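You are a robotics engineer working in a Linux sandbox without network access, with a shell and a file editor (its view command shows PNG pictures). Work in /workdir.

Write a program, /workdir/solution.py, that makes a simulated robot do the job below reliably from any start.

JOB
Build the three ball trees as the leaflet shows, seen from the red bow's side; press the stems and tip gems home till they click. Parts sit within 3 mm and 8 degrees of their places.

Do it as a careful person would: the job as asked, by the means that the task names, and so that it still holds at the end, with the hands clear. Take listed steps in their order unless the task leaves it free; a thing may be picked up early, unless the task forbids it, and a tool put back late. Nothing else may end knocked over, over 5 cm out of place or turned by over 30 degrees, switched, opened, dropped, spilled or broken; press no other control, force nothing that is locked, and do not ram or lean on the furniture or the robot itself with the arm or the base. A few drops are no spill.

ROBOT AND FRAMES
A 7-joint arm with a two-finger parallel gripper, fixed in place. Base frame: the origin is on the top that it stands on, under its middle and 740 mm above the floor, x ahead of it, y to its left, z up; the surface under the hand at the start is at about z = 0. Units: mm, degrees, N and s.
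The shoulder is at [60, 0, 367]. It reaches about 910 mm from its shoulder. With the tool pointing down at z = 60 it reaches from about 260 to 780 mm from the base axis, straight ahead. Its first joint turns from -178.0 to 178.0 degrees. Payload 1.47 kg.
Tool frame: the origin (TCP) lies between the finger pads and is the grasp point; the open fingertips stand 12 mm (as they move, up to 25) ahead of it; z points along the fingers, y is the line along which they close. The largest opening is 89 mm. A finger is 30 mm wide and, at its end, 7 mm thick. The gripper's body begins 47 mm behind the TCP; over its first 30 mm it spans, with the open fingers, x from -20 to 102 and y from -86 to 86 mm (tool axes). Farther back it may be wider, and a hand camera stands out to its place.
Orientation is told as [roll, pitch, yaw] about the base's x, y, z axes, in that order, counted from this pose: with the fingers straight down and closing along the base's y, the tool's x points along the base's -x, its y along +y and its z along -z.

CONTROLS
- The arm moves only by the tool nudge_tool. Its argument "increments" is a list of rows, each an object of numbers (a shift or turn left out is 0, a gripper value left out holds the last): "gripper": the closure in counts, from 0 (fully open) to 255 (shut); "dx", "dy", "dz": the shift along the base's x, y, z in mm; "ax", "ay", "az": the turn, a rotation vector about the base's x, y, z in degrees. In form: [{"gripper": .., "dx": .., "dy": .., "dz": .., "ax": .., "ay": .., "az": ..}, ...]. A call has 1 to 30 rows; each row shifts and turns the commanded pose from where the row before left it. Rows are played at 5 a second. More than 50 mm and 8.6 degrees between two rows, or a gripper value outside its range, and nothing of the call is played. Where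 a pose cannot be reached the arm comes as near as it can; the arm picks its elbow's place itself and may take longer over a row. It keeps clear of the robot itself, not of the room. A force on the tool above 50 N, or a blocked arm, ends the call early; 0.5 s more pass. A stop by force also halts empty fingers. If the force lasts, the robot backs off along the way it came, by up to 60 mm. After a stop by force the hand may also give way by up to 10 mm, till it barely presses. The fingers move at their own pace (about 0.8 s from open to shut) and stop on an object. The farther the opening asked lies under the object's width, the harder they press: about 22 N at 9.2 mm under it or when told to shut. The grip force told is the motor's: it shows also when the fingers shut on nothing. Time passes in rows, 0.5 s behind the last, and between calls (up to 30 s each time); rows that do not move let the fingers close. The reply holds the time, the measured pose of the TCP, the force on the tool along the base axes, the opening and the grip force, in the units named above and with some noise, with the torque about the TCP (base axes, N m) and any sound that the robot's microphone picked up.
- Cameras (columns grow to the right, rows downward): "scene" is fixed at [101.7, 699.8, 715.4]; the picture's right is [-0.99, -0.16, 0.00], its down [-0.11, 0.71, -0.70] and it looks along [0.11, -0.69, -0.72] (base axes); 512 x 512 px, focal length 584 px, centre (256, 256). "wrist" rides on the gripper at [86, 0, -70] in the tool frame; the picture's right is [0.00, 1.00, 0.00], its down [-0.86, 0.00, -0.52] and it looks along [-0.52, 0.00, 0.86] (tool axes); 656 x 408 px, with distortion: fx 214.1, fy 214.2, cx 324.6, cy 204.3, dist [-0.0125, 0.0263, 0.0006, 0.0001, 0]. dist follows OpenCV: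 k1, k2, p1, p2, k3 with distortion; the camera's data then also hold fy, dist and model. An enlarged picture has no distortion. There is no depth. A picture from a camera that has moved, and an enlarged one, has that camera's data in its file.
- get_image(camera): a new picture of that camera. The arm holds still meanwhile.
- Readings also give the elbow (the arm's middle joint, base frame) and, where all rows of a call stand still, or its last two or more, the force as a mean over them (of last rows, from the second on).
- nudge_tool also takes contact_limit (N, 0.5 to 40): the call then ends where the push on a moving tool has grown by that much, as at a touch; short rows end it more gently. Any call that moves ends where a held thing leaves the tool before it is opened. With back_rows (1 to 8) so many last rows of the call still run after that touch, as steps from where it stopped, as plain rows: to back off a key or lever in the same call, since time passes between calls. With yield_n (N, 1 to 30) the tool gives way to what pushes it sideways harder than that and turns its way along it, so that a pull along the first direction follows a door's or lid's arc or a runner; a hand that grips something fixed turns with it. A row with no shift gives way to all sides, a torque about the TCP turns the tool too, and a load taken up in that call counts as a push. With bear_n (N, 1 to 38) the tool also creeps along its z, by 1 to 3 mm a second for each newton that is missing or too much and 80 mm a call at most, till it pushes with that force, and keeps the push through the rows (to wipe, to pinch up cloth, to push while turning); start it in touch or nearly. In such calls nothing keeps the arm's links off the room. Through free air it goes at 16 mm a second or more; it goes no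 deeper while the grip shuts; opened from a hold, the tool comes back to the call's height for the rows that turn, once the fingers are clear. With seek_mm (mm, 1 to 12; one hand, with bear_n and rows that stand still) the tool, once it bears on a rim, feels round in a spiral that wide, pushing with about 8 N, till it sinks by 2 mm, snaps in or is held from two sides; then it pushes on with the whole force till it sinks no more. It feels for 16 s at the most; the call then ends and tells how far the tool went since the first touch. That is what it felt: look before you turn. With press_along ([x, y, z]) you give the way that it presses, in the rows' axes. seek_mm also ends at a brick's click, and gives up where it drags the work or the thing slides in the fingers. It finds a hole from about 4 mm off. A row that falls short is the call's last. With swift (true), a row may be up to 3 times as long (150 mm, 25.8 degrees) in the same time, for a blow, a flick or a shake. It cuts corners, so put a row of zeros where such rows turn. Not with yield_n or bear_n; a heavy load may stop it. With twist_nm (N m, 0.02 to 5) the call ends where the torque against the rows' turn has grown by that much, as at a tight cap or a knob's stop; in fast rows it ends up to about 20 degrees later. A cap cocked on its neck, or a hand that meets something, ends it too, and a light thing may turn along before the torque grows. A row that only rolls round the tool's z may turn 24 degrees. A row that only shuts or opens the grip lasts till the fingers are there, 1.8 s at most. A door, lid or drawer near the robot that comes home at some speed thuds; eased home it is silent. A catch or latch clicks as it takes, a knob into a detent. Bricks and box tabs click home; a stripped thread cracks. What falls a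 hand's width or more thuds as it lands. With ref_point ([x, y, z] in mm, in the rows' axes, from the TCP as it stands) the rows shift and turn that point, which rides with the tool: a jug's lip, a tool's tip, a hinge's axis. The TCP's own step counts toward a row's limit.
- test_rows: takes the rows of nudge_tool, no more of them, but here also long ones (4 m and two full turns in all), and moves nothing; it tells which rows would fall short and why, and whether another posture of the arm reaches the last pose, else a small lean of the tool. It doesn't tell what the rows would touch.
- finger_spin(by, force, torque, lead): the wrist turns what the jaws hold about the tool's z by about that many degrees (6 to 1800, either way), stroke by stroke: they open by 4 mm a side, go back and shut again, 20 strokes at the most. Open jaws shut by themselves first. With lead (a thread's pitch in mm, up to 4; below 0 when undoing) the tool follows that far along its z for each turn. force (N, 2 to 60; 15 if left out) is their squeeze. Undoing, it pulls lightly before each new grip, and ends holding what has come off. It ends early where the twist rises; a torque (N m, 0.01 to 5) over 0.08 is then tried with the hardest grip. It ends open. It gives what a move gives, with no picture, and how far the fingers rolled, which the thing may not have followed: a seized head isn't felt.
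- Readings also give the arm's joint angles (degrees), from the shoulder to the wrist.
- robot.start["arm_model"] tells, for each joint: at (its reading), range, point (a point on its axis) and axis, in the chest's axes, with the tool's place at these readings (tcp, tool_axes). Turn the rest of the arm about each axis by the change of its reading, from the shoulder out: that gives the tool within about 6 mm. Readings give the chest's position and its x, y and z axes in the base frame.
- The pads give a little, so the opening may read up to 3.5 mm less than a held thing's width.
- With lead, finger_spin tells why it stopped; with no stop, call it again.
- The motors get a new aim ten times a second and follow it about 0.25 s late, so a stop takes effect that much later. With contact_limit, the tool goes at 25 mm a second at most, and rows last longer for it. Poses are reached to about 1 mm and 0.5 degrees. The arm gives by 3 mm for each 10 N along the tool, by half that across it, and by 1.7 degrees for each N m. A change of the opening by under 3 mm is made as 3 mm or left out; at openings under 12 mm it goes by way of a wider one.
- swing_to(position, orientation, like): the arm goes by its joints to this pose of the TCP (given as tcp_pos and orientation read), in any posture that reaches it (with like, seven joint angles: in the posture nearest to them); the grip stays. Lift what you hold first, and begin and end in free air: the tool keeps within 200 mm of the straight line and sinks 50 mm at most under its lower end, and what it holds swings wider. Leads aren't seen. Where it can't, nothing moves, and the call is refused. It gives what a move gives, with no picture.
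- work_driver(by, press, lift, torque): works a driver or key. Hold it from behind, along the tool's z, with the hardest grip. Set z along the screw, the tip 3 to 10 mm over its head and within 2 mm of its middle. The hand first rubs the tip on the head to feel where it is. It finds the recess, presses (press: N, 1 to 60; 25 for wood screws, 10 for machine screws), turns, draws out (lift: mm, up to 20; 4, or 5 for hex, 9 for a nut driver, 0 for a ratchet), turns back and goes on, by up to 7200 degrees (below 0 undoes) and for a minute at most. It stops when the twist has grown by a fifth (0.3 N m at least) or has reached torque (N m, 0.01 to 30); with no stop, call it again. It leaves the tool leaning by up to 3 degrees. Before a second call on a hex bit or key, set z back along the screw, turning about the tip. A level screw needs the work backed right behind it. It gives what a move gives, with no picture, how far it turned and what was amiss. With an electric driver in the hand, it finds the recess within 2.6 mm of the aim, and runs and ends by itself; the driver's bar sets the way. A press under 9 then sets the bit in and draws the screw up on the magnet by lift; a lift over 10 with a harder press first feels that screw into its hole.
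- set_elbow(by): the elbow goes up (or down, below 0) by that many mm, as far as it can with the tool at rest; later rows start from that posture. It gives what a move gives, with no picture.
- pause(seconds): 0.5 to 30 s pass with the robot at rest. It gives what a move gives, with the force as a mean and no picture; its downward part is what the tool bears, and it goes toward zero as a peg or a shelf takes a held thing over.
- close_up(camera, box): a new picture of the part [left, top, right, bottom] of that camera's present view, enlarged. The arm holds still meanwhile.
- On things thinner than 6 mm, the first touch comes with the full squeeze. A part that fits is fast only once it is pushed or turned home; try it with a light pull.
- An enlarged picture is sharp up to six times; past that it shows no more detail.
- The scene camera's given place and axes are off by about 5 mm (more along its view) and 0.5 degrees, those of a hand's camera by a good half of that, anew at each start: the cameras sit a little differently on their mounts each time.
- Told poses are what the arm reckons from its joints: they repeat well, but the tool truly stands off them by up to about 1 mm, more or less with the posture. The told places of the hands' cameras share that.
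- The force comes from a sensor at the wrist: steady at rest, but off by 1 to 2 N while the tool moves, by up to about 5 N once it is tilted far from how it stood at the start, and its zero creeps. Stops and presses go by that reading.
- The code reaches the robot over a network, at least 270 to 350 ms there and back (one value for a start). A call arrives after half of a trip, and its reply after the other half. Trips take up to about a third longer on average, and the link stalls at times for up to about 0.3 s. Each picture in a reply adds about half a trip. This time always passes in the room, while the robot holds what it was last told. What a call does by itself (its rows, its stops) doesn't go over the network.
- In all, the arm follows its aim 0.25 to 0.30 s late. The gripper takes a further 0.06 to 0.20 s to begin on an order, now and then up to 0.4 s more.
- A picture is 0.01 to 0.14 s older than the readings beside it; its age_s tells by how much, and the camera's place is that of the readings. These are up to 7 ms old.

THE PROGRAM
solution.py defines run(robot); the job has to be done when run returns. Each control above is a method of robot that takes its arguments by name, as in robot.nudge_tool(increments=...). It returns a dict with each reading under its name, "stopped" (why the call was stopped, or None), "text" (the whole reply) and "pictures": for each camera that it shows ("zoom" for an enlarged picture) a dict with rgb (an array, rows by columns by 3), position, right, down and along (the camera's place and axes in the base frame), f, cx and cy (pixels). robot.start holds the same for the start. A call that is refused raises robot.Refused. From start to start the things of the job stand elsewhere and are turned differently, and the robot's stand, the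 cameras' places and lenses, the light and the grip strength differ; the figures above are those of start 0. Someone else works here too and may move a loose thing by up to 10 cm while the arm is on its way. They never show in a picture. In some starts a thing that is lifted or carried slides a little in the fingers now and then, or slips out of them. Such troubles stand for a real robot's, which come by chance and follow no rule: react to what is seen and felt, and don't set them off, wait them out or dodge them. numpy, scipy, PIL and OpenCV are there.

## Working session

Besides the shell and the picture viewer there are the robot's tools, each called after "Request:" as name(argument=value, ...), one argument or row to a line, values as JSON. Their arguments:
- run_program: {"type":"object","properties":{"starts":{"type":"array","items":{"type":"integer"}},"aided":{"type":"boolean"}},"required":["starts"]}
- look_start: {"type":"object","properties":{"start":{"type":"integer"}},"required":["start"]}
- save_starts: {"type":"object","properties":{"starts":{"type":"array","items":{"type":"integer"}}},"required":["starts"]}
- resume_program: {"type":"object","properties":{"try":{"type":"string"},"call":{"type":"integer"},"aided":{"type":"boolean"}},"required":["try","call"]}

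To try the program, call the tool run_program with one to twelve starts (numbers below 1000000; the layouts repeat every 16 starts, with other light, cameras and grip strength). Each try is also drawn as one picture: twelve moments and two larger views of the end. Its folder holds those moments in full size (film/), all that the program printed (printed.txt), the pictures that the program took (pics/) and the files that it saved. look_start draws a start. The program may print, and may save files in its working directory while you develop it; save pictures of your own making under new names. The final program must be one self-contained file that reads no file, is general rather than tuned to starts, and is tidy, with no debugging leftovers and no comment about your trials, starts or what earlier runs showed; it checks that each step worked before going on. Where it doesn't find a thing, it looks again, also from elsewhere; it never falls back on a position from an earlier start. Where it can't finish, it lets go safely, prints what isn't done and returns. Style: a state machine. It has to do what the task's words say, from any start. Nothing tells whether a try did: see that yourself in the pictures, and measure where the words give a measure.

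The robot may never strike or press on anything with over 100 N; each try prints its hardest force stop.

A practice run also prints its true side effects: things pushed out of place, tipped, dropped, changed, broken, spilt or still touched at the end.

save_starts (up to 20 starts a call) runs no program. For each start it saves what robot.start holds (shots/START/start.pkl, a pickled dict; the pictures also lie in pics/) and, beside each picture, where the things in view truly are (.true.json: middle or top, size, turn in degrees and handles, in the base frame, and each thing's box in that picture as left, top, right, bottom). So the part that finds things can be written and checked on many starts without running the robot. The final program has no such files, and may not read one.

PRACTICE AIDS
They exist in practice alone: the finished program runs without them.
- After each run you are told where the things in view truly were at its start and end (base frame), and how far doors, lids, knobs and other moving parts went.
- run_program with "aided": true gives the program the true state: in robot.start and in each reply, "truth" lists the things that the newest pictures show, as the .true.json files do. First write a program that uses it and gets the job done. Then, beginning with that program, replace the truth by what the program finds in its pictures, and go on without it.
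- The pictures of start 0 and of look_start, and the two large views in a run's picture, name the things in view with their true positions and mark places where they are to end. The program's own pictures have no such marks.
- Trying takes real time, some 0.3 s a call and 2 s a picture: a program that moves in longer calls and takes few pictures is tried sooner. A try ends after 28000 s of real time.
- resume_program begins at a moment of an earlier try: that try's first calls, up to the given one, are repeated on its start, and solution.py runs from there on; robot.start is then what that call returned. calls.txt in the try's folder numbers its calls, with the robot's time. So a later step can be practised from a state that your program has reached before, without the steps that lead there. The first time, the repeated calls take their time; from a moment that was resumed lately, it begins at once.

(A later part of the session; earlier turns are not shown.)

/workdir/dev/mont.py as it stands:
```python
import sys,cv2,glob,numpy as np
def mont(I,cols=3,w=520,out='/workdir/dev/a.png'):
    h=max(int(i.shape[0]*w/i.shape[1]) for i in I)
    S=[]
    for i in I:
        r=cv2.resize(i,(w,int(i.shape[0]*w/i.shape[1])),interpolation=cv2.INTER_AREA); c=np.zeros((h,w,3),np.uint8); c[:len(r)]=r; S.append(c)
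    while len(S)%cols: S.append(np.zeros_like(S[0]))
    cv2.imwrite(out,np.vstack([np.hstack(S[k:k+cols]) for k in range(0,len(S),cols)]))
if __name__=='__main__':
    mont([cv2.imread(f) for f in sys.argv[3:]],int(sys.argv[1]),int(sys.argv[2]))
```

```bash
cd /workdir && cat src/80_plan.py dev/tap.py dev/build.sh dev/ed.py dev/show.py
```

```text
# --------------------------------------------------------------------------
# Planning where to look from, how to grip and how to put on
# --------------------------------------------------------------------------

WRIST = np.array([(0, 0, -150, 45), (0, 0, -200, 50), (0, 0, -250, 50.0)])
APPROACH = 55.0
RELEASE = 12.0


def padded(opening):
    """The hand and wrist, with some room to spare round all but the fingers."""
    spheres = np.vstack([hand_spheres(opening), WRIST])
    spheres[spheres[:, 3] > 8, 3] += 3
    return spheres


def spheres_at(spheres, poses):
    p, R = np.array([x.p for x in poses]), np.array([x.R for x in poses])
    centres = spheres[:, :3] @ R.transpose(0, 2, 1) + p[:, None]
    return np.dstack([centres, np.broadcast_to(spheres[:, 3], centres.shape[:2])])


def holding(kind, turned, across, bite):
    """Where a part sits in the hand; `turned` are its axes in the tool frame."""
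    grip = vec(across, 0, finger_reach(2 * kind.radius) - bite)
    return Pose(grip - turned[:, 2] * kind.grip_z, turned)


def upright(kind, hold):
    """The hold, with a reversible part's z toward the back of the hand."""
    if kind.reversible and hold.axis @ vec(0.5, 0, -0.87) < 0:
        return hold @ Pose([0, 0, 0], FLIP)
    return hold


class Way:
    """A way down to the pose `goal`, begun from the posture `top` at cruising height.

    A way to a grip leads through the pose `gate`; a part that is put on has
    `drop` mm left to slide.
    """

    def __init__(self, cost, goal, top, gate=None, drop=0.0):
        self.cost, self.goal, self.top, self.gate, self.drop = cost, goal, top, gate, drop


class Planner:
    def __init__(self, arm, camera, scene):
        self.arm, self.chain, self.camera, self.scene = arm, arm.chain, camera, scene

    def viewpoints(self, point, earlier, zenith, spread_bearings):
        """Postures to look at a point from, best first; new directions count as better."""
        camera, hand = self.camera, self.arm.hand()
        blocks = [b for b in self.scene.obstacles() + STAND if b.distance(point) > 0]
        poses, costs = [], []
        for bearing, lean, pixel in itertools.product(
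                range(0, 360, 30), (-10, 10, 30), ((0, -0.2), (0, -0.6), (-0.5, -0.25), (0.5, -0.25))):
            tool = Pose([0, 0, 0], tool_axes(bearing, lean))
            eye = self.arm.cruise_pose(tool, hand).raised(12) @ camera.mount
            back = -unit(eye.R @ vec(*pixel, 1))
            if back[2] < 0.5:
                continue
            eye = Pose(point + back * (eye.p[2] - point[2]) / back[2], eye.R)
            cost = ((angle_between(back, UP) - zenith) / 20) ** 2
            cost += 4 * any(b.hides(eye.p, point + circle(9, 0, 6)).any() for b in blocks)
            for view in earlier:
                cost += 5 * math.exp(-(angle_between(back, view.eye.p - point) / 35) ** 2)
                cost += 2 * spread_bearings * math.exp(-(eye.gap(view.eye)[1] / 60) ** 2)
            poses.append(eye @ camera.mount.inverse())
            costs.append(cost)
        best = np.argsort(costs)[:70]
        which, q = self.chain.postures([poses[k] for k in best], flipped=False)
        for k in np.argsort(self.arm.effort(q) + np.array(costs)[best][which]):
            if self.arm.free(q[k:k + 1], hand, blocks, 15):
                yield q[k]

    def way_up(self, q, poses, hand, blocks):
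        """The postures from q through the poses, if the arm's limbs stay clear."""
        path = q[None]
        for start, end in zip(poses, poses[1:]):
            more = self.chain.follow(path[-1], start, end)
            if more is None:
                return None
            path = np.vstack([path, more[1:]])
        spheres = self.chain.spheres(path, hand)
        clear = (clearance(spheres[:, :6], blocks + STAND).min() > 8
                 and clearance(spheres[:, 5:], [COLUMN]).min() > 5)
        return path if clear else None

    def attitudes(self, part, shunned):
        """Holds for a part as it lies: (cost, hold, attitude of the hand), and the part's frame."""
        kind, frame = part.kind, part.pose
        if not isinstance(kind, Gem):
            slope = heading(frame.axis) if abs(frame.axis[2]) < 0.999 else 0
            frame = Pose(frame.p, turn_onto(UP, frame.axis)).spun(slope)
        found = []
        sides = [np.eye(3), FLIP][:1 + kind.reversible]
        leans = range(-40, 101 if kind.reversible else 181, 10)
        for side, spin, lean in itertools.product(sides, range(0, 360, 18), leans):
            turned = (side @ tool_axes(spin, lean)).T
            R = frame.R @ turned.T
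            slant, roll = angle_between(R[:, 2], -UP), abs(90 - angle_between(R[:, 1], UP))
            if slant > 62 or roll > 40:
                continue
            cost = (slant / 35) ** 2 + (roll / 20) ** 2 + (lean / (100 if lean > 0 else 35)) ** 2
            cost += 0.6 * (slant > 5 and lean != 0)
            cost += 0.3 * (isinstance(kind, Gem) and spin % 36 != 0)
            cost += sum(2 * (tool.gap(Pose(tool.p, R))[1] < 25) for tool in shunned)
            found += [(cost + (across / 9) ** 2 + 1.5 * (1 - bite / kind.bites[0]) ** 2,
                       holding(kind, turned, across, bite), (spin, lean, side[2, 2]))
                      for across in (0, -4, 4, -8, 8) for bite in kind.bites]
        return found, frame

    def grips(self, part, opening, shunned, blocks):
        """The best hold for each attitude of the hand that has room: (cost, hold, tool, gate)."""
        found, frame = self.attitudes(part, shunned)
        floors = near(self.scene.floors(), [frame.p], 350)
        others = near(blocks + STAND, [frame.p, frame.p + UP * 200], 350)
        hand = np.vstack([padded(opening), finger_spheres(2 * part.kind.radius)])
        tools = [frame @ hold.inverse() for _, hold, _ in found]
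        spheres = spheres_at(hand, tools)
        fits = np.flatnonzero(clearance(spheres, floors) > 1.7)
        room = clearance(spheres[fits], others)
        costs = np.array([found[k][0] for k in fits]) + 3 * np.maximum(0, 1 - room / 9) ** 2
        taken = set()
        for k in np.argsort(costs):
            (_, hold, attitude), tool = found[fits[k]], tools[fits[k]]
            if room[k] > 1 and attitude not in taken:
                out = unit(UP - tool.R[2, 1] * tool.R[:, 1])
                gate = tool.shifted(out * APPROACH)
                way = [tool.shifted(out * d) for d in range(6, 55, 6)]
                way += [start.raised(d) for start in (tool, gate) for d in range(8, 200, 12)]
                if clearance(spheres_at(padded(opening), way), others).min() > 1:
                    taken.add(attitude)
                    yield costs[k], upright(part.kind, hold), tool, gate

    def pick(self, part, use, shunned, blocks):
        """The best way to grip a part among the blocks: (way, hold, opening), or None.

        `use` gives the ways to go on with a hold. Poses like the `shunned` ones count as worse.
        """
        best, uses = None, {}
        for spare, extra in ((16, 0), (9, 1.5)):
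            opening = 2 * part.kind.radius + spare
            grips = list(itertools.islice(self.grips(part, opening, shunned, blocks), 90))
            which, q = self.chain.postures([tool for _, _, tool, _ in grips])
            costs = np.array([grips[k][0] for k in which]) + self.chain.awkwardness(q) + extra
            for k in np.argsort(costs):
                if best is not None and costs[k] > best[0].cost - 0.3:
                    break
                _, hold, tool, gate = grips[which[k]]
                key = tuple(np.r_[hold.axis * 20, hold.p / 2].round())
                if key not in uses:
                    uses[key] = next((way.cost for way in use(hold)), math.inf)
                cost = costs[k] + uses[key]
                if cost < (math.inf if best is None else best[0].cost):
                    top = self.way_in(q[k], tool, gate, hand_spheres(opening),
                                      placed(part.kind.spheres(), hold), blocks)
                    best = best if top is None else (Way(cost, tool, top, gate), hold, opening)
            if best is not None and best[0].cost < 5:
                break
        return best

    def way_in(self, q, tool, gate, hand, load, blocks):
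        """The posture at cruising height from which a grip can be reached and left, or None."""
        solid = blocks + self.scene.floors()
        down = self.way_up(q, [tool, gate, self.arm.cruise_pose(gate, hand)], hand, solid)
        lifted = self.arm.cruise_pose(tool, np.vstack([hand, load]))
        if down is None or self.way_up(q, [tool, lifted], hand, solid) is None \
                or self.arm.route(down[-1], blocks) is None:
            return None
        return down[-1]

    def descents(self, kind, hold, up, seat, highest, margin):
        """Ways to bring a held part down with the tool's direction `up` upward, best first.

        It is to come as near to `seat` as there is room for, and to within `highest` mm of it.
        """
        blocks = self.scene.obstacles() + STAND
        around, floors = near(blocks, [seat, seat + UP * 200], 350), self.scene.floors()
        hand = padded(2 * kind.radius + RELEASE)
        heights = np.r_[0:highest + 0.1:3, highest + 4:220:8]
        options = []
        for bearing in range(0, 360, 15):
            tool = Pose(seat, about_z(bearing) @ turn_onto(up, UP)) @ Pose(-hold.p)
            spheres = placed(hand, tool) + heights[:, None, None] * (0, 0, 1, 0)
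            room = clearance(spheres, around)
            tight = (clearance(spheres, floors) < 0.6 * margin) | (room < margin)
            lowest = np.flatnonzero(np.r_[True, tight]).max()
            if lowest < len(heights) and heights[lowest] <= highest:
                drop = heights[lowest]
                options.append(((drop / 40) ** 2 + 2 * max(0, 1 - room[lowest:].min() / 5) ** 2,
                                tool.raised(drop), drop))
        which, q = self.chain.postures([tool for _, tool, _ in options])
        costs = np.array([options[k][0] for k in which]) + self.chain.awkwardness(q)
        loaded = np.vstack([hand, placed(kind.spheres(), hold)])
        for k in np.argsort(costs + self.arm.effort(q) / 5):
            _, tool, drop = options[which[k]]
            top = self.arm.cruise_pose(tool, loaded)
            path = self.way_up(q[k], [tool, top], hand, blocks + floors)
            if path is not None:
                cost = costs[k] + self.chain.awkwardness(path).max() / 2
                yield Way(cost, tool, path[-1], drop=drop)

    def onto_tree(self, tree, hold, margin=2.5):
        """Ways to put a held part in its place; one that is threaded may slide the rest."""
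        kind, level = tree.kinds[tree.built], tree.level(tree.built)
        threaded = tree.top - TIP - 14 + kind.height / 2
        highest = 0 if kind.clicks else max(3, threaded - level)
        seat = tree.at(self.scene.plinth, level).p
        return self.descents(kind, hold, hold.axis, seat, highest, margin)

    def onto_board(self, kind, hold, margin=2.5):
        """Ways to set a held part down on a free spot: standing if it can be, else lying."""
        lying = unit(np.cross(hold.axis, np.cross(hold.axis, vec(-0.05, 0, 1))))
        rests = [(hold.axis, kind.height / 2, 0), (lying, kind.radius, 5)][isinstance(kind, Stem):]
        blocks = self.scene.obstacles()
        for (up, height, extra), spot in itertools.product(rests, self.scene.free_spots()[:3]):
            for way in self.descents(kind, hold, up, spot + UP * height, 3, margin):
                if clearance(placed(kind.spheres(), way.goal @ hold), blocks) > 15:
                    yield Way(way.cost + extra, way.goal, way.top)

    def peephole(self, above, kind, hold, target):
        """A pose near `above` from which the held part leaves the target points in sight."""
        blocks = self.scene.obstacles() + self.scene.floors() + STAND
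        hand = np.vstack([padded(self.arm.opening), placed(kind.spheres(), hold)])
        ahead = unit(np.cross(above.R[:, 1], UP))
        shifts = [ahead * x + above.R[:, 1] * y + UP * z for x in range(-60, 76, 15)
                  for y in (0, -20, 20, -40, 40) for z in (0, 12, 25, 45)]
        for shift in sorted(shifts, key=np.linalg.norm):
            pose = above.shifted(shift)
            eye, uv = (pose @ self.camera.mount).p, self.camera.pixels(pose, target)
            screens = [kind.block(pose @ hold)] + finger_blocks(pose, self.arm.opening)
            if (np.abs(uv - self.camera.centre) > (280, 180)).any() \
                    or any(block.hides(eye, target).any() for block in screens):
                continue
            way = [above.raised(shift[2]).toward(pose, share) for share in (0.25, 0.5, 0.75, 1)]
            if clearance(spheres_at(hand, way), blocks).min() > 2 \
                    and self.way_up(self.arm.q, [self.arm.pose, pose], hand, blocks) is not None:
                return pose
        return above




# ---- dev only
import pickle, time, sys, traceback
np.set_printoptions(precision=2, suppress=True, linewidth=200, legacy='1.25')
INJECT = {}
_log, _B = [], []
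def _callers(n=5):
    f, names = sys._getframe(2), []
    while f and len(names) < n: names.append(f.f_code.co_name); f = f.f_back
    return [x for x in names if not x.startswith(('_', '<'))]
def _wrap(owner, name, after):
    fn = owner[name] if isinstance(owner, dict) else getattr(owner, name)
    def _w(*a, **k):
        r = fn(*a, **k); after(r, *a, **k); return r
    _w.__name__ = name
    if isinstance(owner, dict): owner[name] = _w
    else: setattr(owner, name, _w)
def _keep(v, self, low, high):
    tag = next((n for n in _callers(9) if n not in ('frame', 'look', 'looks', 'sweep')), '?'); b = _B[0]
    _log.append((tag, v.told.p, v.told.R, v.f, v.centre, None, cv2.imencode('.png', v.rgb.astype(np.uint8))[1], dict(
        tool=(self.arm.pose.p, self.arm.pose.R), opening=self.arm.opening, corr=(self.correction.p, self.correction.R),
        kind=b.kind and b.kind.name, part=b.part and (b.part.pose.p, b.part.pose.R), hold=b.hold and (b.hold.p, b.hold.R),
        plinth=b.scene.plinth and (b.scene.plinth.p, b.scene.plinth.R), tree=b.tree and (b.tree.name, b.tree.built, b.tree.hole), wood=b.scene.wood,
        built=[t.built for t in b.scene.trees])))
    print(f'    [{len(_log) - 1} {tag}]')
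_wrap(Camera, 'take', _keep)
def _hear(_, self, r):
    self.clock = r['clock']
    if r.get('heard') and r['heard'] != 'snap': print('HEARD', r['heard'])
    if r['stopped'] and 'as much as was asked' not in r['stopped']: print('STOP', r['stopped'], r['tcp_pos'], r['opening'])
_wrap(Arm, 'read', _hear)
def _nudged(_, self, steps, **o):
    c = _callers(9); b = _B[0]
    if 'lower' in c or 'press' in c:
        print('    low', [x for x in c if x in ('rub', 'feel', 'push_home')], b.hold and round(b.tree.mouth() - b.held_at()[2], 1), self.force, bool(self.stopped), self.clicks)
_wrap(Arm, 'nudge', _nudged)
_wrap(globals(), 'best_fit', lambda r, shape, g, *a, **k: print('  fit', _callers()[0], r[0].p - g[0].p, round(r[1], 2)))
_wrap(Kind, 'locate', lambda r, *a: print('  located', r[0].p, angle_between(r[0].axis, UP).round(), round(r[1], 2), round(r[2], 2)))
_wrap(Planner, 'pick', lambda r, *a: print('  plan', r and (round(r[0].cost, 1), r[1].p, round(math.degrees(math.atan2(r[1].axis[0], -r[1].axis[2]))), 'slant', round(angle_between(r[0].goal.axis, -UP)), r[2])))
_wrap(Scene, 'take_stock', lambda r, s, k, c: print('  stock', k.name, [p.pose.p.round() for p in s.parts if p.kind is k]))
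_wrap(Scene, 'put_plinth', lambda r, s, p: print('  plinth', p.p, round(heading(p.R[:, 0]), 1), _B[0].camera.correction.p))
_wrap(Tree, 'sight', lambda r, t, *a: print('  sight', r, t.hole))
_wrap(Builder, 'go_above', lambda r, b, *a: print('  way', r, b.way and (round(b.way.cost, 1), b.way.drop)))
_see = Builder.see_hold
def _see_hold(self, view, guesses):
    h = self.hold; _see(self, view, guesses)
    print('  hold', self.hold.p - h.p, turn_vector(self.hold.R @ h.R.T), round(self.kind.support(self.arm.pose @ self.hold, [view]), 2), self.arm.opening)
Builder.see_hold = _see_hold
def _dump(b):
    P = lambda x: x and (x.p, x.R); s = b.scene
    return dict(plinth=P(s.plinth), leaflet=P(s.leaflet), boards=[(x.p, x.R, r) for x, r in s.boards], parts=[(p.kind.name, p.pose.p, p.pose.R) for p in s.parts],
                built=[t.built for t in s.trees], q=b.arm.q, pose=P(b.arm.pose), hold=P(b.hold), opening=b.arm.opening, tree=b.tree and b.tree.name, pics=len(_log))
_states = []
def _state(name):
    fn = getattr(Builder, name)
    def _w(self):
        if name == 'choose' and self.scene.next_step(): t, k = self.scene.next_step(); print('---', k.name, t.name, round(self.arm.clock))
        if name in ('recover', 'lose', 'search', 'find_plinth', 'set_aside', 'give_up', 'press'): print('>', name, len(_log))
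        _states.append((name, _dump(self)))
        key = (name, self.kind and self.kind.name)
        if INJECT.get(key): INJECT[key].pop(0)(self)
        try: return fn(self)
        except Setback: raise
        except Exception: print('BUG', traceback.format_exc()[-700:]); raise
    _w.__name__ = name; setattr(Builder, name, _w)
for _n in 'survey calibrate take_stock choose inspect prepare pick carry hover aim lower check press recover lose search find_plinth set_aside give_up review finish'.split(): _state(_n)
def run(robot):
    t0, out = time.time(), sys.stdout; sys.stdout = open('full.txt', 'w', 1); _B.append(Builder(robot))
    try: _B[0].run()
    finally:
        sys.stdout.close(); sys.stdout = out; pickle.dump(_log, open('log.pkl', 'wb')); pickle.dump(_states, open('states.pkl', 'wb'))
        L = [l[:150] for l in open('full.txt') if not l.startswith((' ', '---')) and not l.endswith('tree: done\n')]
        print(''.join(L[:14]), [t.built for t in _B[0].scene.trees], 'real', round(time.time() - t0), 'cpu', round(time.process_time()))
#!/bin/bash
cd /workdir; if [ "$1" = final ]; then cat src/*.py > solution.py; else cat src/*.py dev/tap.py > solution.py; fi; python3 -m py_compile solution.py; python3 -m pyflakes solution.py 2>/dev/null; true
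def sub(f, a, b, n=1):
    f='/workdir/'+f; s = open(f).read(); assert s.count(a) >= 1, (f, a); open(f, 'w').write(s.replace(a, b, n))
def between(f, a, b, new):
    f='/workdir/'+f; s = open(f).read(); i = s.index(a); j = s.index(b, i) if b else len(s); open(f, 'w').write(s[:i] + new + s[j:])
from lib import *
import sys
V=runlog(sys.argv[1]); ims=[]
for a in sys.argv[4:]:
    for i,v in enumerate(V):
        if a==str(i) or a==v.tag:
            im=draw(v,[(v.kind.shape,v.tool@v.hold)]) if v.hold else bgr(v); cv2.putText(im,f'{i} {v.tag}',(4,22),0,.8,(0,255,255),2); ims.append(im)
mont(ims,int(sys.argv[2]),int(sys.argv[3]))
```

```bash
cd /workdir && dev/build.sh && cat dev/lib.py dev/plan.py | head -90
```

```text
import glob,pickle,json,time
exec(''.join(open(f).read() for f in sorted(glob.glob('/workdir/src/*.py'))))
np.set_printoptions(precision=2,suppress=True,linewidth=170)
def start(s): return pickle.load(open(f'/workdir/shots/{s}/start.pkl','rb'))
def truth(s):
    T={}
    for c in ('scene','wrist'):
        for t in json.load(open(f'/workdir/shots/{s}/pics/000_{c}.true.json'))['things']: T[(t['name'],tuple(t['centre']))]=t
    return list(T.values())
class FakeCam:
    def __init__(s): s.correction=Pose([0,0,0])
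RUNS={int(f.split('start')[1].split('/')[0]):f for f in sorted(glob.glob('/workdir/runs/00[89]_start*/log.pkl'))}
def load(s,tags=None):
    cam=FakeCam(); out=[]
    for tag,p,R,f,c,bl,png,extra in pickle.load(open(RUNS[s],'rb')):
        if tags and tag not in tags: continue
        v=View(dict(position=p,right=R[:,0],down=R[:,1],along=R[:,2],f=f,cx=c[0],cy=c[1],rgb=cv2.imdecode(png,1)),cam,[]); v.tag=tag; v.extra=extra; out.append(v)
    return cam,out
def draw(v,items,crop=None):
    im=np.ascontiguousarray(v.rgb[:,:,::-1].astype(np.uint8))
    for shape,pose in items:
        for u in project_edges(v,shape,pose)[1]: cv2.circle(im,tuple(int(round(x*8)) for x in u),8,(0,255,0),-1,cv2.LINE_AA,3)
    if crop:
        u=v.project(items[0][1].p); h=int(crop*v.scale(items[0][1].p)); im=cv2.getRectSubPix(im,(2*h,2*h),tuple(map(float,u)))
    return im
from mont import mont
def loadcal(s,tags=None):
    cam,V=load(s); P=[v for v in V if v.tag=='plinth']; t=P[0].extra
    G=Pose(np.r_[t['centre'][:2],FLOOR],about_z(t['yaw']))@Pose([0,3,0])
    Q=calibrate(cam,G,P)
    return cam,Q,[v for v in V if not tags or v.tag in tags]
def bgr(v): return np.ascontiguousarray(v.rgb[:,:,::-1].astype(np.uint8))
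def crop(v,p,r,size=None):
    u=v.project(p); h=int(r*v.scale(p)); im=cv2.getRectSubPix(bgr(v),(2*h,2*h),tuple(map(float,u)))
    return im if size is None else cv2.resize(im,(size,size))
def mosaic(V,z,step=2.,centre=(330,0),half=(760,480)):
    F=Pose([*centre,z],about_z(90))
    x,y=(np.arange(-h,h+step/2,step) for h in half); g=F.at(np.stack(np.meshgrid(-x,y,[0.]),-1)[:,:,0])
    acc=np.zeros(g.shape[:2]+(3,),np.float32); best=np.zeros(g.shape[:2])
    for v in V:
        uv=v.project(g); w=v.inside(uv)*unit(v.eye.p-g)[...,2]
        m=w>best; acc[m]=sample(v.rgb,uv)[m]; best[m]=w[m]
    return acc[:,:,::-1].astype(np.uint8)
KINDS={k.name:k for k in LEAFLET_STEPS}
def runlog(d):
    d=glob.glob(f'/workdir/runs/{d}*')[0] if not d.startswith('/') else d
    out=[]
    for tag,p,R,f,c,_,png,e in pickle.load(open(d+'/log.pkl','rb')):
        cam=FakeCam(); cam.correction=Pose(*e['corr']); tool=Pose(*e['tool'])
        v=View(dict(position=p,right=R[:,0],down=R[:,1],along=R[:,2],f=f,cx=c[0],cy=c[1],rgb=cv2.imdecode(png,1)),cam,finger_blocks(tool,e['opening']))
        v.tag,v.e,v.tool,v.kind,v.wood=tag,e,tool,KINDS.get(e['kind']),e['wood']
        for k in ('part','hold','plinth'): setattr(v,k,e[k] and Pose(*e[k]))
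        out.append(v)
    return out
from lib import *
import sys
class FakeRobot:
    def __init__(s,st): s.start=st
def lean_of(hold): return round(math.degrees(math.atan2(hold.axis[0],-hold.axis[2])))
def scene(d):
    sc=Scene(); sc.plinth=Pose(*d['plinth']); sc.leaflet=d['leaflet'] and Pose(*d['leaflet']); sc.boards=[(Pose(p,R),r) for p,R,r in d['boards']]
    sc.parts=[Part(KINDS[n],Pose(p,R)) for n,p,R in d['parts']]
    for t,b in zip(sc.trees,d.get('built',(0,0,0))): t.built=b
    return sc
def state(run,name,k=-1):
    f=glob.glob(f'/workdir/runs/{run}*')[0]; d=[d for n,d in pickle.load(open(f+'/states.pkl','rb')) if n==name][k]
    sc=scene(d); arm=Arm(FakeRobot(start(int(f.split('start')[1])%16))); arm.q,arm.pose,arm.opening=d['q'],Pose(*d['pose']),d['opening']; arm.aim=arm.pose
    return d,sc,arm,Planner(arm,Camera(arm),sc)
def hop(arm,sc,q):
    r=arm.route(q,sc.obstacles()); arm.q=q; arm.pose=arm.aim=arm.pose_of(q); return '!NOROUTE' if r is None else '+'*(len(r)-1)
def one(arm,pl,sc,p,tree):
    kind=p.kind; tilt=round(float(angle_between(p.pose.axis,UP))); t=f'{kind.name[:3]}/{tilt}'
    for stage in range(4):
        B=sc.obstacles([p]); r=pl.pick(p,lambda h:pl.onto_tree(tree,h),[],B); direct=r is not None
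        r=r or pl.pick(p,lambda h:pl.onto_board(kind,h),[],B) or pl.pick(Part(kind,Pose(p.pose.p)),lambda h:pl.onto_board(kind,h),[],B); 
        if r is None: sc.parts.remove(p); return t+f' NONE{p.pose.p.round()}'
        arm.opening=r[2]; t+=hop(arm,sc,r[0].top); sc.parts.remove(p); arm.opening=2*kind.radius; arm.load=placed(kind.spheres(),r[1])
        up=arm.chain.follow(arm.q,arm.pose,arm.cruise_pose(r[0].goal,arm.hand()))
        if up is not None: arm.q=up[-1]
        w=next(pl.onto_tree(tree,r[1],1.5) if direct else pl.onto_board(kind,r[1],1),None)
        if w is None: arm.load=np.zeros((0,4)); return t+' NOWAY'
        t+=f':{r[0].cost:.1f},s{angle_between(r[0].goal.axis,-UP):.0f},l{lean_of(r[1])}'+(f',d{w.drop:.0f}' if w.drop>4 else '')+hop(arm,sc,w.top); arm.load=np.zeros((0,4))
        if direct: return t
        p=Part(kind,w.goal@r[1]); sc.parts.append(p); t+=f'>ASIDE{angle_between(p.pose.axis,UP):.0f}'
    sc.parts.remove(p); return t+' LOOP'
if __name__=='__main__':
    D=pickle.load(open('scenes.pkl','rb'))
    for s in ([int(a) for a in sys.argv[1:]] or sorted(D)):
        sc=scene(D[s]); arm=Arm(FakeRobot(start(s))); pl=Planner(arm,Camera(arm),sc); t0=time.time(); out=[]
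        while sc.next_step():
```

Request:
run_program(
  starts=[0,1,2],
)

```text
start 0: the program ran to its end; ended at 1005 s after 499 calls; force stops 0; side effects: none; picture: runs/016_start0/film.png
truly, at the start (base frame, mm): tree plinth middle [309.0, -115.0, 23.0], turned -133.0 degrees; trunk sleeve middle [154.0, 224.0, 12.0], turned 91.0 degrees; drilled white ball middle [254.0, -408.0, 27.0], turned 106.0 degrees; trunk sleeve middle [179.0, 157.0, 12.0], turned 4.0 degrees; drilled silver ball middle [207.0, -343.0, 32.0], turned 24.0 degrees; spacer bead middle [330.0, -401.0, 15.0], turned -127.0 degrees; drilled white ball middle [250.0, -590.0, 19.0], turned -87.0 degrees; trunk sleeve middle [324.0, 196.0, 20.0], turned -70.0 degrees; drilled silver ball middle [415.0, -416.0, 32.0], turned 139.0 degrees; spacer bead middle [330.0, -498.0, 15.0], turned 119.0 degrees; short stem middle [233.0, 235.0, 53.0], turned -90.0 degrees; tip gem middle [163.0, 367.0, 13.0], turned 130.0 degrees; tall stem middle [318.0, 235.0, 84.0], turned -90.0 degrees; tip gem middle [301.0, 375.0, 21.0], turned -124.0 degrees; medium stem middle [403.0, 235.0, 65.0], turned -90.0 degrees; tip gem middle [414.0, 161.0, 12.0], turned -1.0 degrees
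truly, at the end (base frame, mm): tree plinth middle [309.0, -115.0, 23.0], turned -133.0 degrees; trunk sleeve middle [366.0, -56.0, 54.0], turned -108.0 degrees; drilled white ball middle [366.0, -57.0, 85.0], turned 165.0 degrees; trunk sleeve middle [255.0, -177.0, 54.0], turned 112.0 degrees; drilled silver ball middle [255.0, -176.0, 90.0], turned 36.0 degrees; spacer bead middle [311.0, -117.0, 121.0], turned -64.0 degrees; drilled white ball middle [310.0, -117.0, 146.0], turned -45.0 degrees; trunk sleeve middle [310.0, -117.0, 54.0], turned -11.0 degrees; drilled silver ball middle [311.0, -116.0, 90.0], turned 97.0 degrees; spacer bead middle [255.0, -176.0, 121.0], turned 146.0 degrees; tip gem middle [367.0, -57.0, 117.0], turned -67.0 degrees; tip gem middle [311.0, -117.0, 179.0], turned 136.0 degrees; tip gem middle [255.0, -177.0, 142.0], turned 177.0 degrees; ball board middle [311.0, -410.0, 18.0], turned -78.0 degrees; leaflet middle [566.0, -47.0, 133.0], turned -93.0 degrees
solution.py:478: UserWarning: Gimbal lock detected. Setting third angle to zero since it is not possible to uniquely determine all angles.
  return way is not None and all(self.swing(posture) for posture in way)
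pick: the fingers did not close on the trunk sleeve
> recover 46
pick: the fingers did not close on the trunk sleeve
> recover 49
> set_aside 52
 [4, 6, 5] real 503 cpu 71

start 1: the program ran to its end; ended at 886 s after 460 calls; force stops 0; side effects: none; picture: runs/016_start1/film.png
truly, at the start (base frame, mm): tree plinth middle [308.0, 178.0, 23.0], turned -73.0 degrees; trunk sleeve middle [112.0, 417.0, 12.0], turned 79.0 degrees; drilled white ball middle [316.0, -231.0, 27.0], turned -70.0 degrees; trunk sleeve middle [281.0, 393.0, 20.0], turned -1.0 degrees; drilled silver ball middle [263.0, -142.0, 32.0], turned -132.0 degrees; spacer bead middle [408.0, -206.0, 15.0], turned 81.0 degrees; drilled white ball middle [231.0, -399.0, 19.0], turned -146.0 degrees; trunk sleeve middle [327.0, 356.0, 12.0], turned -6.0 degrees; drilled silver ball middle [338.0, -326.0, 32.0], turned -28.0 degrees; spacer bead middle [406.0, -307.0, 15.0], turned 26.0 degrees; short stem middle [231.0, 434.0, 53.0], turned -92.0 degrees; tip gem middle [212.0, 536.0, 21.0], turned -163.0 degrees; tall stem middle [316.0, 431.0, 84.0], turned -92.0 degrees; tip gem middle [267.0, 522.0, 21.0], turned 114.0 degrees; medium stem middle [401.0, 427.0, 65.0], turned -92.0 degrees; tip gem middle [233.0, 395.0, 21.0], turned 99.0 degrees
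truly, at the end (base frame, mm): tree plinth middle [308.0, 178.0, 23.0], turned -73.0 degrees; trunk sleeve middle [287.0, 257.0, 54.0], turned 37.0 degrees; drilled white ball middle [287.0, 257.0, 85.0], turned 48.0 degrees; trunk sleeve middle [335.0, 101.0, 54.0], turned -76.0 degrees; drilled silver ball middle [312.0, 179.0, 90.0], turned -115.0 degrees; spacer bead middle [335.0, 101.0, 121.0], turned 134.0 degrees; drilled white ball middle [312.0, 180.0, 146.0], turned -42.0 degrees; trunk sleeve middle [311.0, 180.0, 54.0], turned 77.0 degrees; drilled silver ball middle [336.0, 101.0, 90.0], turned 59.0 degrees; spacer bead middle [311.0, 180.0, 121.0], turned 93.0 degrees; tip gem middle [287.0, 258.0, 117.0], turned 174.0 degrees; tip gem middle [311.0, 179.0, 179.0], turned 87.0 degrees; tip gem middle [336.0, 101.0, 142.0], turned 35.0 degrees; leaflet middle [578.0, 175.0, 133.0], turned -90.0 degrees; stem board middle [319.0, 486.0, 18.0], turned -93.0 degrees
 [4, 6, 5] real 434 cpu 51

start 2: the program ran to its end; ended at 937 s after 523 calls; force stops 0; side effects: none; picture: runs/016_start2/film.png
truly, at the start (base frame, mm): tree plinth middle [300.0, 148.0, 23.0], turned -105.0 degrees; trunk sleeve middle [213.0, 577.0, 20.0], turned -132.0 degrees; drilled white ball middle [318.0, -170.0, 27.0], turned -90.0 degrees; trunk sleeve middle [360.0, 571.0, 20.0], turned 69.0 degrees; drilled silver ball middle [202.0, 17.0, 26.0], turned -53.0 degrees; spacer bead middle [345.0, -108.0, 7.0], turned -32.0 degrees; drilled white ball middle [277.0, -241.0, 27.0], turned -117.0 degrees; trunk sleeve middle [403.0, 495.0, 20.0], turned -90.0 degrees; drilled silver ball middle [272.0, -473.0, 26.0], turned 46.0 degrees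; spacer bead middle [407.0, -328.0, 15.0], turned -178.0 degrees; short stem middle [233.0, 435.0, 53.0], turned -90.0 degrees; tip gem middle [192.0, 450.0, 21.0], turned -171.0 degrees; tall stem middle [318.0, 435.0, 84.0], turned -90.0 degrees; tip gem middle [271.0, 364.0, 12.0], turned -3.0 degrees; medium stem middle [403.0, 435.0, 65.0], turned -90.0 degrees; tip gem middle [337.0, 394.0, 21.0], turned 30.0 degrees
truly, at the end (base frame, mm): tree plinth middle [300.0, 148.0, 23.0], turned -105.0 degrees; trunk sleeve middle [302.0, 147.0, 54.0], turned -126.0 degrees; drilled white ball middle [324.0, 226.0, 85.0], turned 12.0 degrees; trunk sleeve middle [281.0, 67.0, 54.0], turned -9.0 degrees; drilled silver ball middle [304.0, 147.0, 90.0], turned -102.0 degrees; spacer bead middle [281.0, 68.0, 121.0], turned 73.0 degrees; drilled white ball middle [303.0, 147.0, 146.0], turned -69.0 degrees; trunk sleeve middle [324.0, 226.0, 54.0], turned -97.0 degrees; drilled silver ball middle [281.0, 68.0, 90.0], turned 131.0 degrees; spacer bead middle [303.0, 146.0, 121.0], turned -110.0 degrees; tip gem middle [324.0, 226.0, 117.0], turned -130.0 degrees; tip gem middle [303.0, 147.0, 179.0], turned 50.0 degrees; tip gem middle [282.0, 68.0, 142.0], turned 140.0 degrees; leaflet middle [549.0, 145.0, 133.0], turned -86.0 degrees; stem board middle [318.0, 490.0, 18.0], turned -90.0 degrees
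solution.py:478: UserWarning: Gimbal lock detected. Setting third angle to zero since it is not possible to uniquely determine all angles.
  return way is not None and all(self.swing(posture) for posture in way)
pick: the fingers did not close on the trunk sleeve
> recover 40
inspect: no trunk sleeve is to be made out where one was seen
> recover 41
> search 41
inspect: no spacer bead is to be made out where one was seen
> recover 75
> search 75
inspect: no spacer bead is to be made out where one was seen
> recover 79
> search 79
search: there is no place to look from
> recover 81
> press 117
 [4, 6, 5] real 523 cpu 61
```

```bash
cd /workdir; grep -v '^    [l]' runs/016_start0/full.txt | sed -n 1,130p | cut -c1-150
```

```text
    [0 survey]
    [1 survey]
    [2 survey]
    [3 survey]
    [4 survey]
    [5 survey]
    [6 survey]
    [7 survey]
    [8 survey]
    [9 survey]
    [10 survey]
    [11 calibrate]
    [12 calibrate]
    [13 calibrate]
    [14 calibrate]
    [15 calibrate]
    [16 calibrate]
  plinth [ 311.56 -116.97   42.71] -133.1 [ 0.65 -2.31  5.29]
  stock trunk sleeve [array([153., 227.,  15.]), array([324., 197.,  15.]), array([180., 158.,  15.]), array([318., 806.,  15.])]
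  stock silver ball [array([ 415., -417.,   34.]), array([ 207., -343.,   33.])]
  stock spacer bead [array([ 330., -403.,   15.]), array([ 330., -502.,   15.])]
  stock white ball [array([ 254., -409.,   28.]), array([ 251., -594.,   15.])]
  stock pink gem [array([162., 368.,  15.])]
  stock purple gem [array([414., 164.,  15.])]
  stock teal gem [array([303., 374.,  15.])]
    [17 look_at_rack]
    [18 look_at_rack]
--- short stem left 64
  plan (1.1, array([ 0.  ,  0.  , 25.99]), 0, 'slant', 0, 28)
    [19 pick]
  fit pick [ 0.66 -0.59  0.01] 0.77
  way True (0.5, 0.0)
    [20 hover]
  hold [-0.44 -0.1   0.14] [ 0.2   0.65 -0.01] 0.77 12.1
  fit hover [ 0.11 -0.02  0.  ] 0.89
    [21 aim]
  hold [ 0.07  0.51 -0.06] [-0.26  0.13  0.01] 0.9 12.1
  sight True [-81.85   0.41   0.  ]
    [22 check]
  fit bears [-0.6   0.14  0.25] 0.81
--- medium stem right 121
  plan (1.4, array([ 6.08,  0.  , 37.46]), -10, 'slant', 10, 28)
    [23 pick]
  fit pick [ 0.09 -0.11  0.02] 0.83
  way True (0.6, 0.0)
    [24 hover]
  hold [-0.65 -0.5  -0.19] [ 0.03 -0.24 -0.01] 0.69 12.1
  fit hover [ 0.14 -0.2   0.  ] 0.87
    [25 aim]
  hold [-0.19  0.47  0.19] [ 0.11  0.12 -0.02] 0.84 12.1
  sight True [82.58  0.23 -0.  ]
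    [26 check]
  fit bears [-0.23  0.36  0.19] 0.72
--- tall stem middle 176
  plan (1.1, array([ 9.38,  0.  , 56.17]), -10, 'slant', 10, 28)
    [27 pick]
  fit pick [ 1.07 -0.73 -0.01] 0.75
  way True (0.3, 0.0)
    [28 hover]
  hold [ 0.76 -0.31 -0.04] [ 0.28  0.27 -0.08] 0.68 12.1
  fit hover [ 0.25 -0.24  0.  ] 0.9
    [29 aim]
  hold [-0.09  0.37 -0.12] [-0.29 -0.14  0.05] 0.87 12.1
  sight True [0.27 0.56 0.  ]
    [30 check]
  fit bears [0.18 0.14 0.28] 0.71
--- trunk sleeve left 227
    [31 inspect]
    [32 inspect]
  located [153.93 225.05  12.56] 90.0 0.8 0.32
  plan (5.4, array([-8. ,  0. , 20.3]), 80, 'slant', 10, 40)
    [33 pick]
  fit pick [ 0.6  -0.38  0.02] 0.87
  way True (0.9, 0.0)
    [34 hover]
  hold [0.35 0.93 1.56] [ 0.04 -0.69  0.2 ] 0.88 23.6
  fit hover [-0.95 -0.03  0.  ] 0.81
    [35 aim]
  hold [ 0.74  0.34 -0.95] [-0.03  0.51 -0.09] 0.97 23.6
  fit sight [-0.18  1.02  0.  ] 0.69
  sight True [-82.47  -0.41   0.  ]
    [36 check]
  fit bears [-0.05 -0.36  0.76] 0.78
--- trunk sleeve middle 289
    [37 inspect]
    [38 inspect]
  located [325.08 196.3   20.9 ] 0.0 0.92 0.31
  plan (3.6, array([-4. ,  0. , 20.3]), -30, 'slant', 30, 40)
    [39 pick]
  fit pick [-0.32 -0.36  0.04] 0.89
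  way True (0.6, 15.0)
    [40 hover]
  hold [ 1.2  -0.31 -0.76] [ 0.11  0.95 -0.06] 0.6 24.0
  fit hover [-0.13 -0.25  0.  ] 0.87
    [41 aim]
  hold [ 0.83  0.45 -1.1 ] [ 0.    1.45 -0.  ] 0.79 24.0
  fit sight [-0.19  0.21  0.  ] 0.78
  sight True [0.24 0.28 0.  ]
    [42 check]
  fit bears [-0.36 -0.1   0.67] 0.8
--- trunk sleeve right 350
    [43 inspect]
    [44 inspect]
  located [179.48 157.87  12.56] 89.0 0.79 0.28
  plan None
  plan None
  plan None
  plan None
  plan (2.2, array([ 0. ,  0. , 20.3]), -20, 'slant', 20, 40)
    [45 pick]
  fit pick [ 0.73 -0.48  0.05] 0.77
pick: the fingers did not close on the trunk sleeve
> recover 46
--- trunk sleeve right 381
    [46 inspect]
    [47 inspect]
  located [186.51 158.15  12.39] 90.0 0.81 0.27
  plan None
  plan None
  plan None
  plan None
  plan (2.2, array([ 0. ,  0. , 20.3]), 20, 'slant', 20, 40)
    [48 pick]
  fit pick [0.65 0.5  0.02] 0.82
pick: the fingers did not close on the trunk sleeve
> recover 49
--- trunk sleeve right 410
    [49 inspect]
    [50 inspect]
  located [186.37 158.87  13.33] 90.0 0.82 0.3
```

View /workdir/runs/016_start0/film.png

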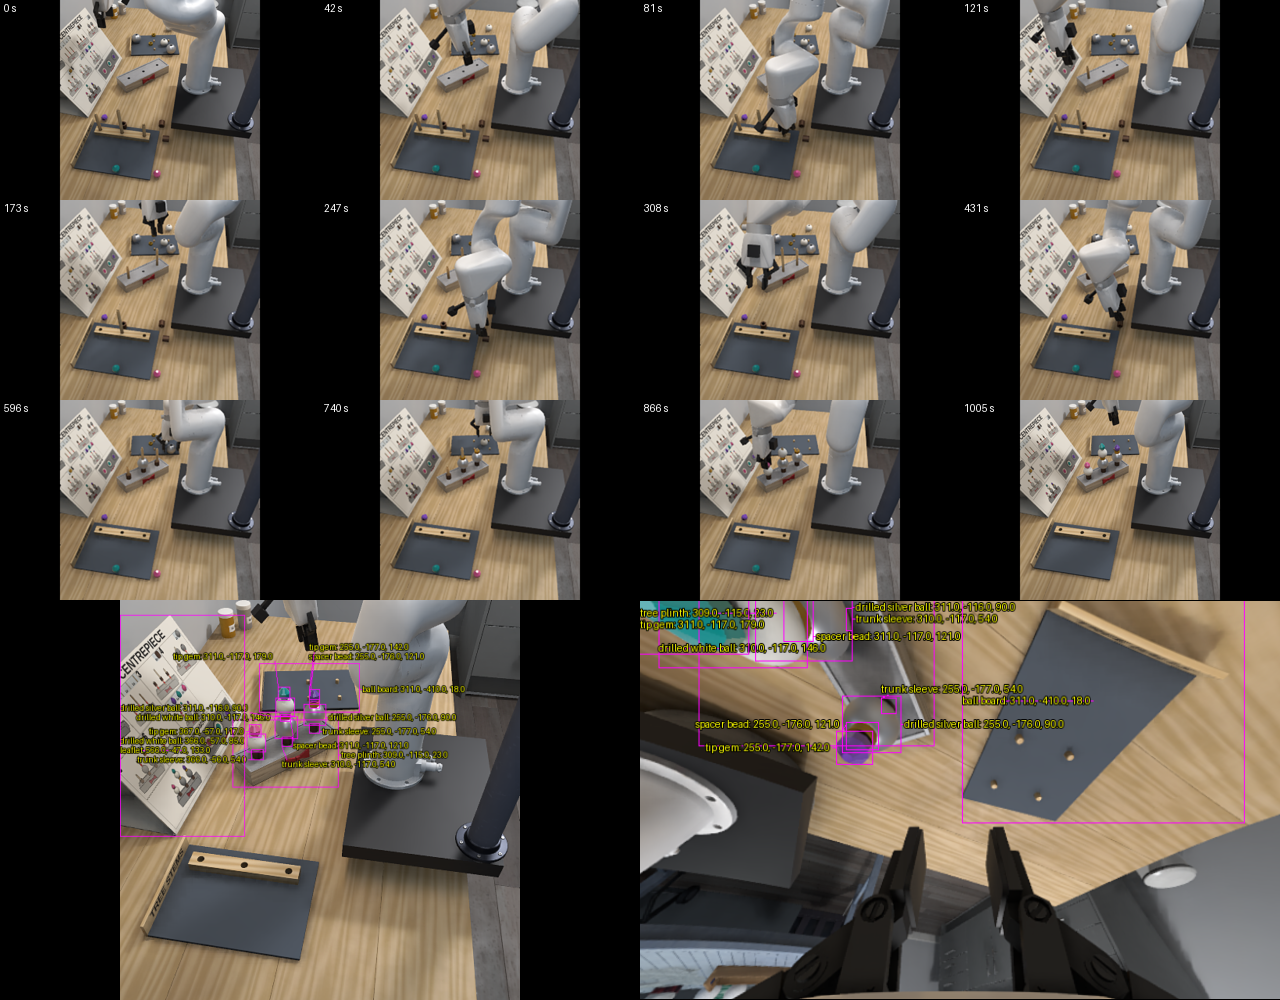

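```bash
cd /workdir && grep -v '^    [l]' runs/016_start0/full.txt | sed -n 130,160p | cut -c1-150; echo ======; grep -v '^    [l]' runs/016_start2/full.txt | awk '/\[3[7-9] |\[4[0-6] /{p=1} /\[47 /{p=0} /\[73 /{p=1} /\[86 /{p=0} /\[113 /{p=1} /\[122 /{p=0} p' | cut -c1-150; grep -n 'stock' runs/016_start2/full.txt | cut -c1-170
```

```text
  located [186.37 158.87  13.33] 90.0 0.82 0.3
  plan None
  plan None
  plan None
  plan None
  plan (2.2, array([ 4. ,  0. , 17.8]), -20, 'slant', 20, 40)
    [51 pick]
  fit pick [ 0.98 -0.39 -0.01] 0.81
> set_aside 52
  way True (0.0, 0.0)
--- trunk sleeve right 457
    [52 inspect]
    [53 inspect]
  located [372.32 320.34  21.  ] 90.0 0.75 0.3
  plan (2.3, array([ 0. ,  0. , 14.8]), 90, 'slant', 0, 40)
    [54 pick]
  fit pick [0.13 0.6  0.04] 0.83
  way True (1.9, 24.0)
    [55 hover]
  hold [0.7  1.44 1.94] [-0.01 -0.41  0.02] 0.88 23.6
  fit hover [-0.69 -0.11 -0.  ] 0.68
    [56 aim]
  hold [ 0.17 -0.29 -0.5 ] [-0.01  0.   -0.12] 0.95 23.6
  fit sight [0.2  1.89 0.  ] 0.7
  sight True [81.06 -0.92  0.  ]
    [57 check]
  fit bears [ 0.29 -2.02 -0.46] 0.8
--- silver ball middle 515
    [58 inspect]
    [59 inspect]
  located [ 415.85 -417.38   33.14] 0.0 0.9 0.71
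======
    [37 inspect]
    [38 inspect]
  located [213.78 575.86  20.98] 0.0 0.84 0.35
  plan (3.8, array([ 0. ,  0. , 17.8]), -10, 'slant', 10, 40)
    [39 pick]
  fit pick [-0.52  0.03  0.02] 0.91
pick: the fingers did not close on the trunk sleeve
> recover 40
--- trunk sleeve middle 290
    [40 inspect]
inspect: no trunk sleeve is to be made out where one was seen
> recover 41
> search 41
    [41 search]
    [42 search]
    [43 search]
  stock trunk sleeve [array([268., 492.,  15.]), array([358., 573.,  15.])]
--- trunk sleeve middle 305
    [44 inspect]
    [45 inspect]
  located [268.4  492.8   20.32] 0.0 0.9 0.47
  plan (3.8, array([ 0. ,  0. , 17.8]), -10, 'slant', 10, 40)
    [46 pick]
  fit pick [-0.72 -0.09  0.05] 0.88
  way True (2.9, 63.0)
    [73 check]
  fit bears [ 0.36 -0.6  -0.  ] 0.74
--- spacer bead right 572
    [74 inspect]
inspect: no spacer bead is to be made out where one was seen
> recover 75
> search 75
    [75 search]
    [76 search]
    [77 search]
  stock spacer bead [array([ 615., -502.,   15.]), array([ 345., -109.,   15.])]
--- spacer bead right 587
    [78 inspect]
inspect: no spacer bead is to be made out where one was seen
> recover 79
> search 79
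    [79 search]
    [80 search]
search: there is no place to look from
> recover 81
--- spacer bead right 598
    [81 inspect]
    [82 inspect]
  located [ 345.19 -109.29    7.36] 0.0 0.88 0.88
  plan (2.7, array([ 0.  ,  0.  , 22.77]), -10, 'slant', 10, 40)
    [83 pick]
  fit pick [-0.19  0.47  0.01] 0.91
  way True (1.3, 0.0)
    [84 hover]
  hold [-0.78  0.47 -0.19] [-0.07  0.22  0.01] 0.78 23.6
  fit hover [ 0.22 -0.24 -0.  ] 0.93
    [85 aim]
  hold [-0.16  0.23 -0.67] [-0.03  0.15  0.01] 0.93 23.6
  fit sight [ 0.92 -0.62  0.  ] 0.73
  sight True [82.46 -0.96  0.  ]
    [113 pick]
  fit pick [-0.44  0.64  0.02] 0.81
  way True (1.5, 0.0)
    [114 hover]
  hold [ 0.67 -0.05  1.69] [-0.22  0.24  0.3 ] 0.7 24.3
  fit hover [ 1.22 -4.43  0.  ] 0.45
    [115 aim]
  hold [ 0.15  0.12 -0.26] [-0.17 -0.1   0.1 ] 0.87 24.3
  fit sight [ 0.19  0.48 -0.  ] 0.74
  sight True [-0.49 -0.06  0.  ]
    [116 check]
  fit bears [-0.89 -0.37  1.83] 0.86
> press 117
  way True (0.7, 0.0)
    [117 check]
  fit bears [-0.58 -0.41  0.86] 0.86
    [118 check]
  fit bears [ 0.6  -0.33  0.91] 0.73
    [119 check]
  fit bears [-0.25 -0.47  0.6 ] 0.86
    [120 check]
  fit bears [0.85 0.03 1.23] 0.78
left tree: done
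middle tree: done
right tree: done
19:  stock trunk sleeve [array([405., 494.,  15.]), array([213., 575.,  15.]), array([360., 569.,  15.])]
20:  stock silver ball [array([202.,  16.,  27.]), array([ 272., -474.,   26.])]
21:  stock spacer bead [array([ 408., -331.,   15.]), array([ 348., -109.,   15.]), array([ 615., -502.,   15.])]
22:  stock white ball [array([ 319., -171.,   28.]), array([ 278., -242.,   28.])]
23:  stock pink gem [array([192., 449.,  15.])]
24:  stock purple gem [array([339., 395.,  15.])]
25:  stock teal gem [array([270., 365.,  15.])]
133:  stock trunk sleeve [array([268., 492.,  15.]), array([358., 573.,  15.])]
243:  stock spacer bead [array([ 615., -502.,   15.]), array([ 345., -109.,   15.])]
```

```bash
cd /workdir/dev && python3 show.py 016_start2 3 430 74 78 81 114 116 117 2>&1 | tail -3; grep -n -A22 '\[115 aim' ../runs/016_start2/full.txt | cut -c1-120
```

```text
378:    [115 aim]
379-  hold [ 0.15  0.12 -0.26] [-0.17 -0.1   0.1 ] 0.87 24.3
380-  fit sight [ 0.19  0.48 -0.  ] 0.74
381-  sight True [-0.49 -0.06  0.  ]
382-    low [] -5.3 [0.2 0.7 0.3] False 5
383-    low [] -4.3 [0.7 1.  0.1] False 5
384-    low ['feel'] 6.2 [0.7 0.9 1.9] True 5
385-    low ['push_home'] 6.2 [0.5 0.4 3.9] False 5
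386-    low ['push_home'] 6.4 [ 1.1  1.5 10.1] False 5
387-    low ['push_home'] 6.5 [ 0.4  0.9 13.5] False 5
388-    low ['push_home'] 6.7 [-0.7  2.2 16.8] False 5
389-    low ['push_home'] 7.3 [-0.7  1.5 22.1] False 5
390-    low ['push_home'] 7.3 [ 0.1  2.2 25.5] False 5
391-    low ['push_home'] 7.4 [ 0.1  2.6 28.6] False 5
392-    low ['push_home'] 7.5 [-0.6  3.2 34.9] False 5
393-    low ['push_home'] 6.4 [1.4 0.9 5.1] False 5
394-    [116 check]
395-  fit bears [-0.89 -0.37  1.83] 0.86
396-> press 117
397-  way True (0.7, 0.0)
398-    low [] None [0.3 1.2 0.5] False 5
399-    low ['feel'] None [0.7 0.7 0.2] True 5
400-    low ['push_home'] None [0.  0.5 4.1] False 5
```

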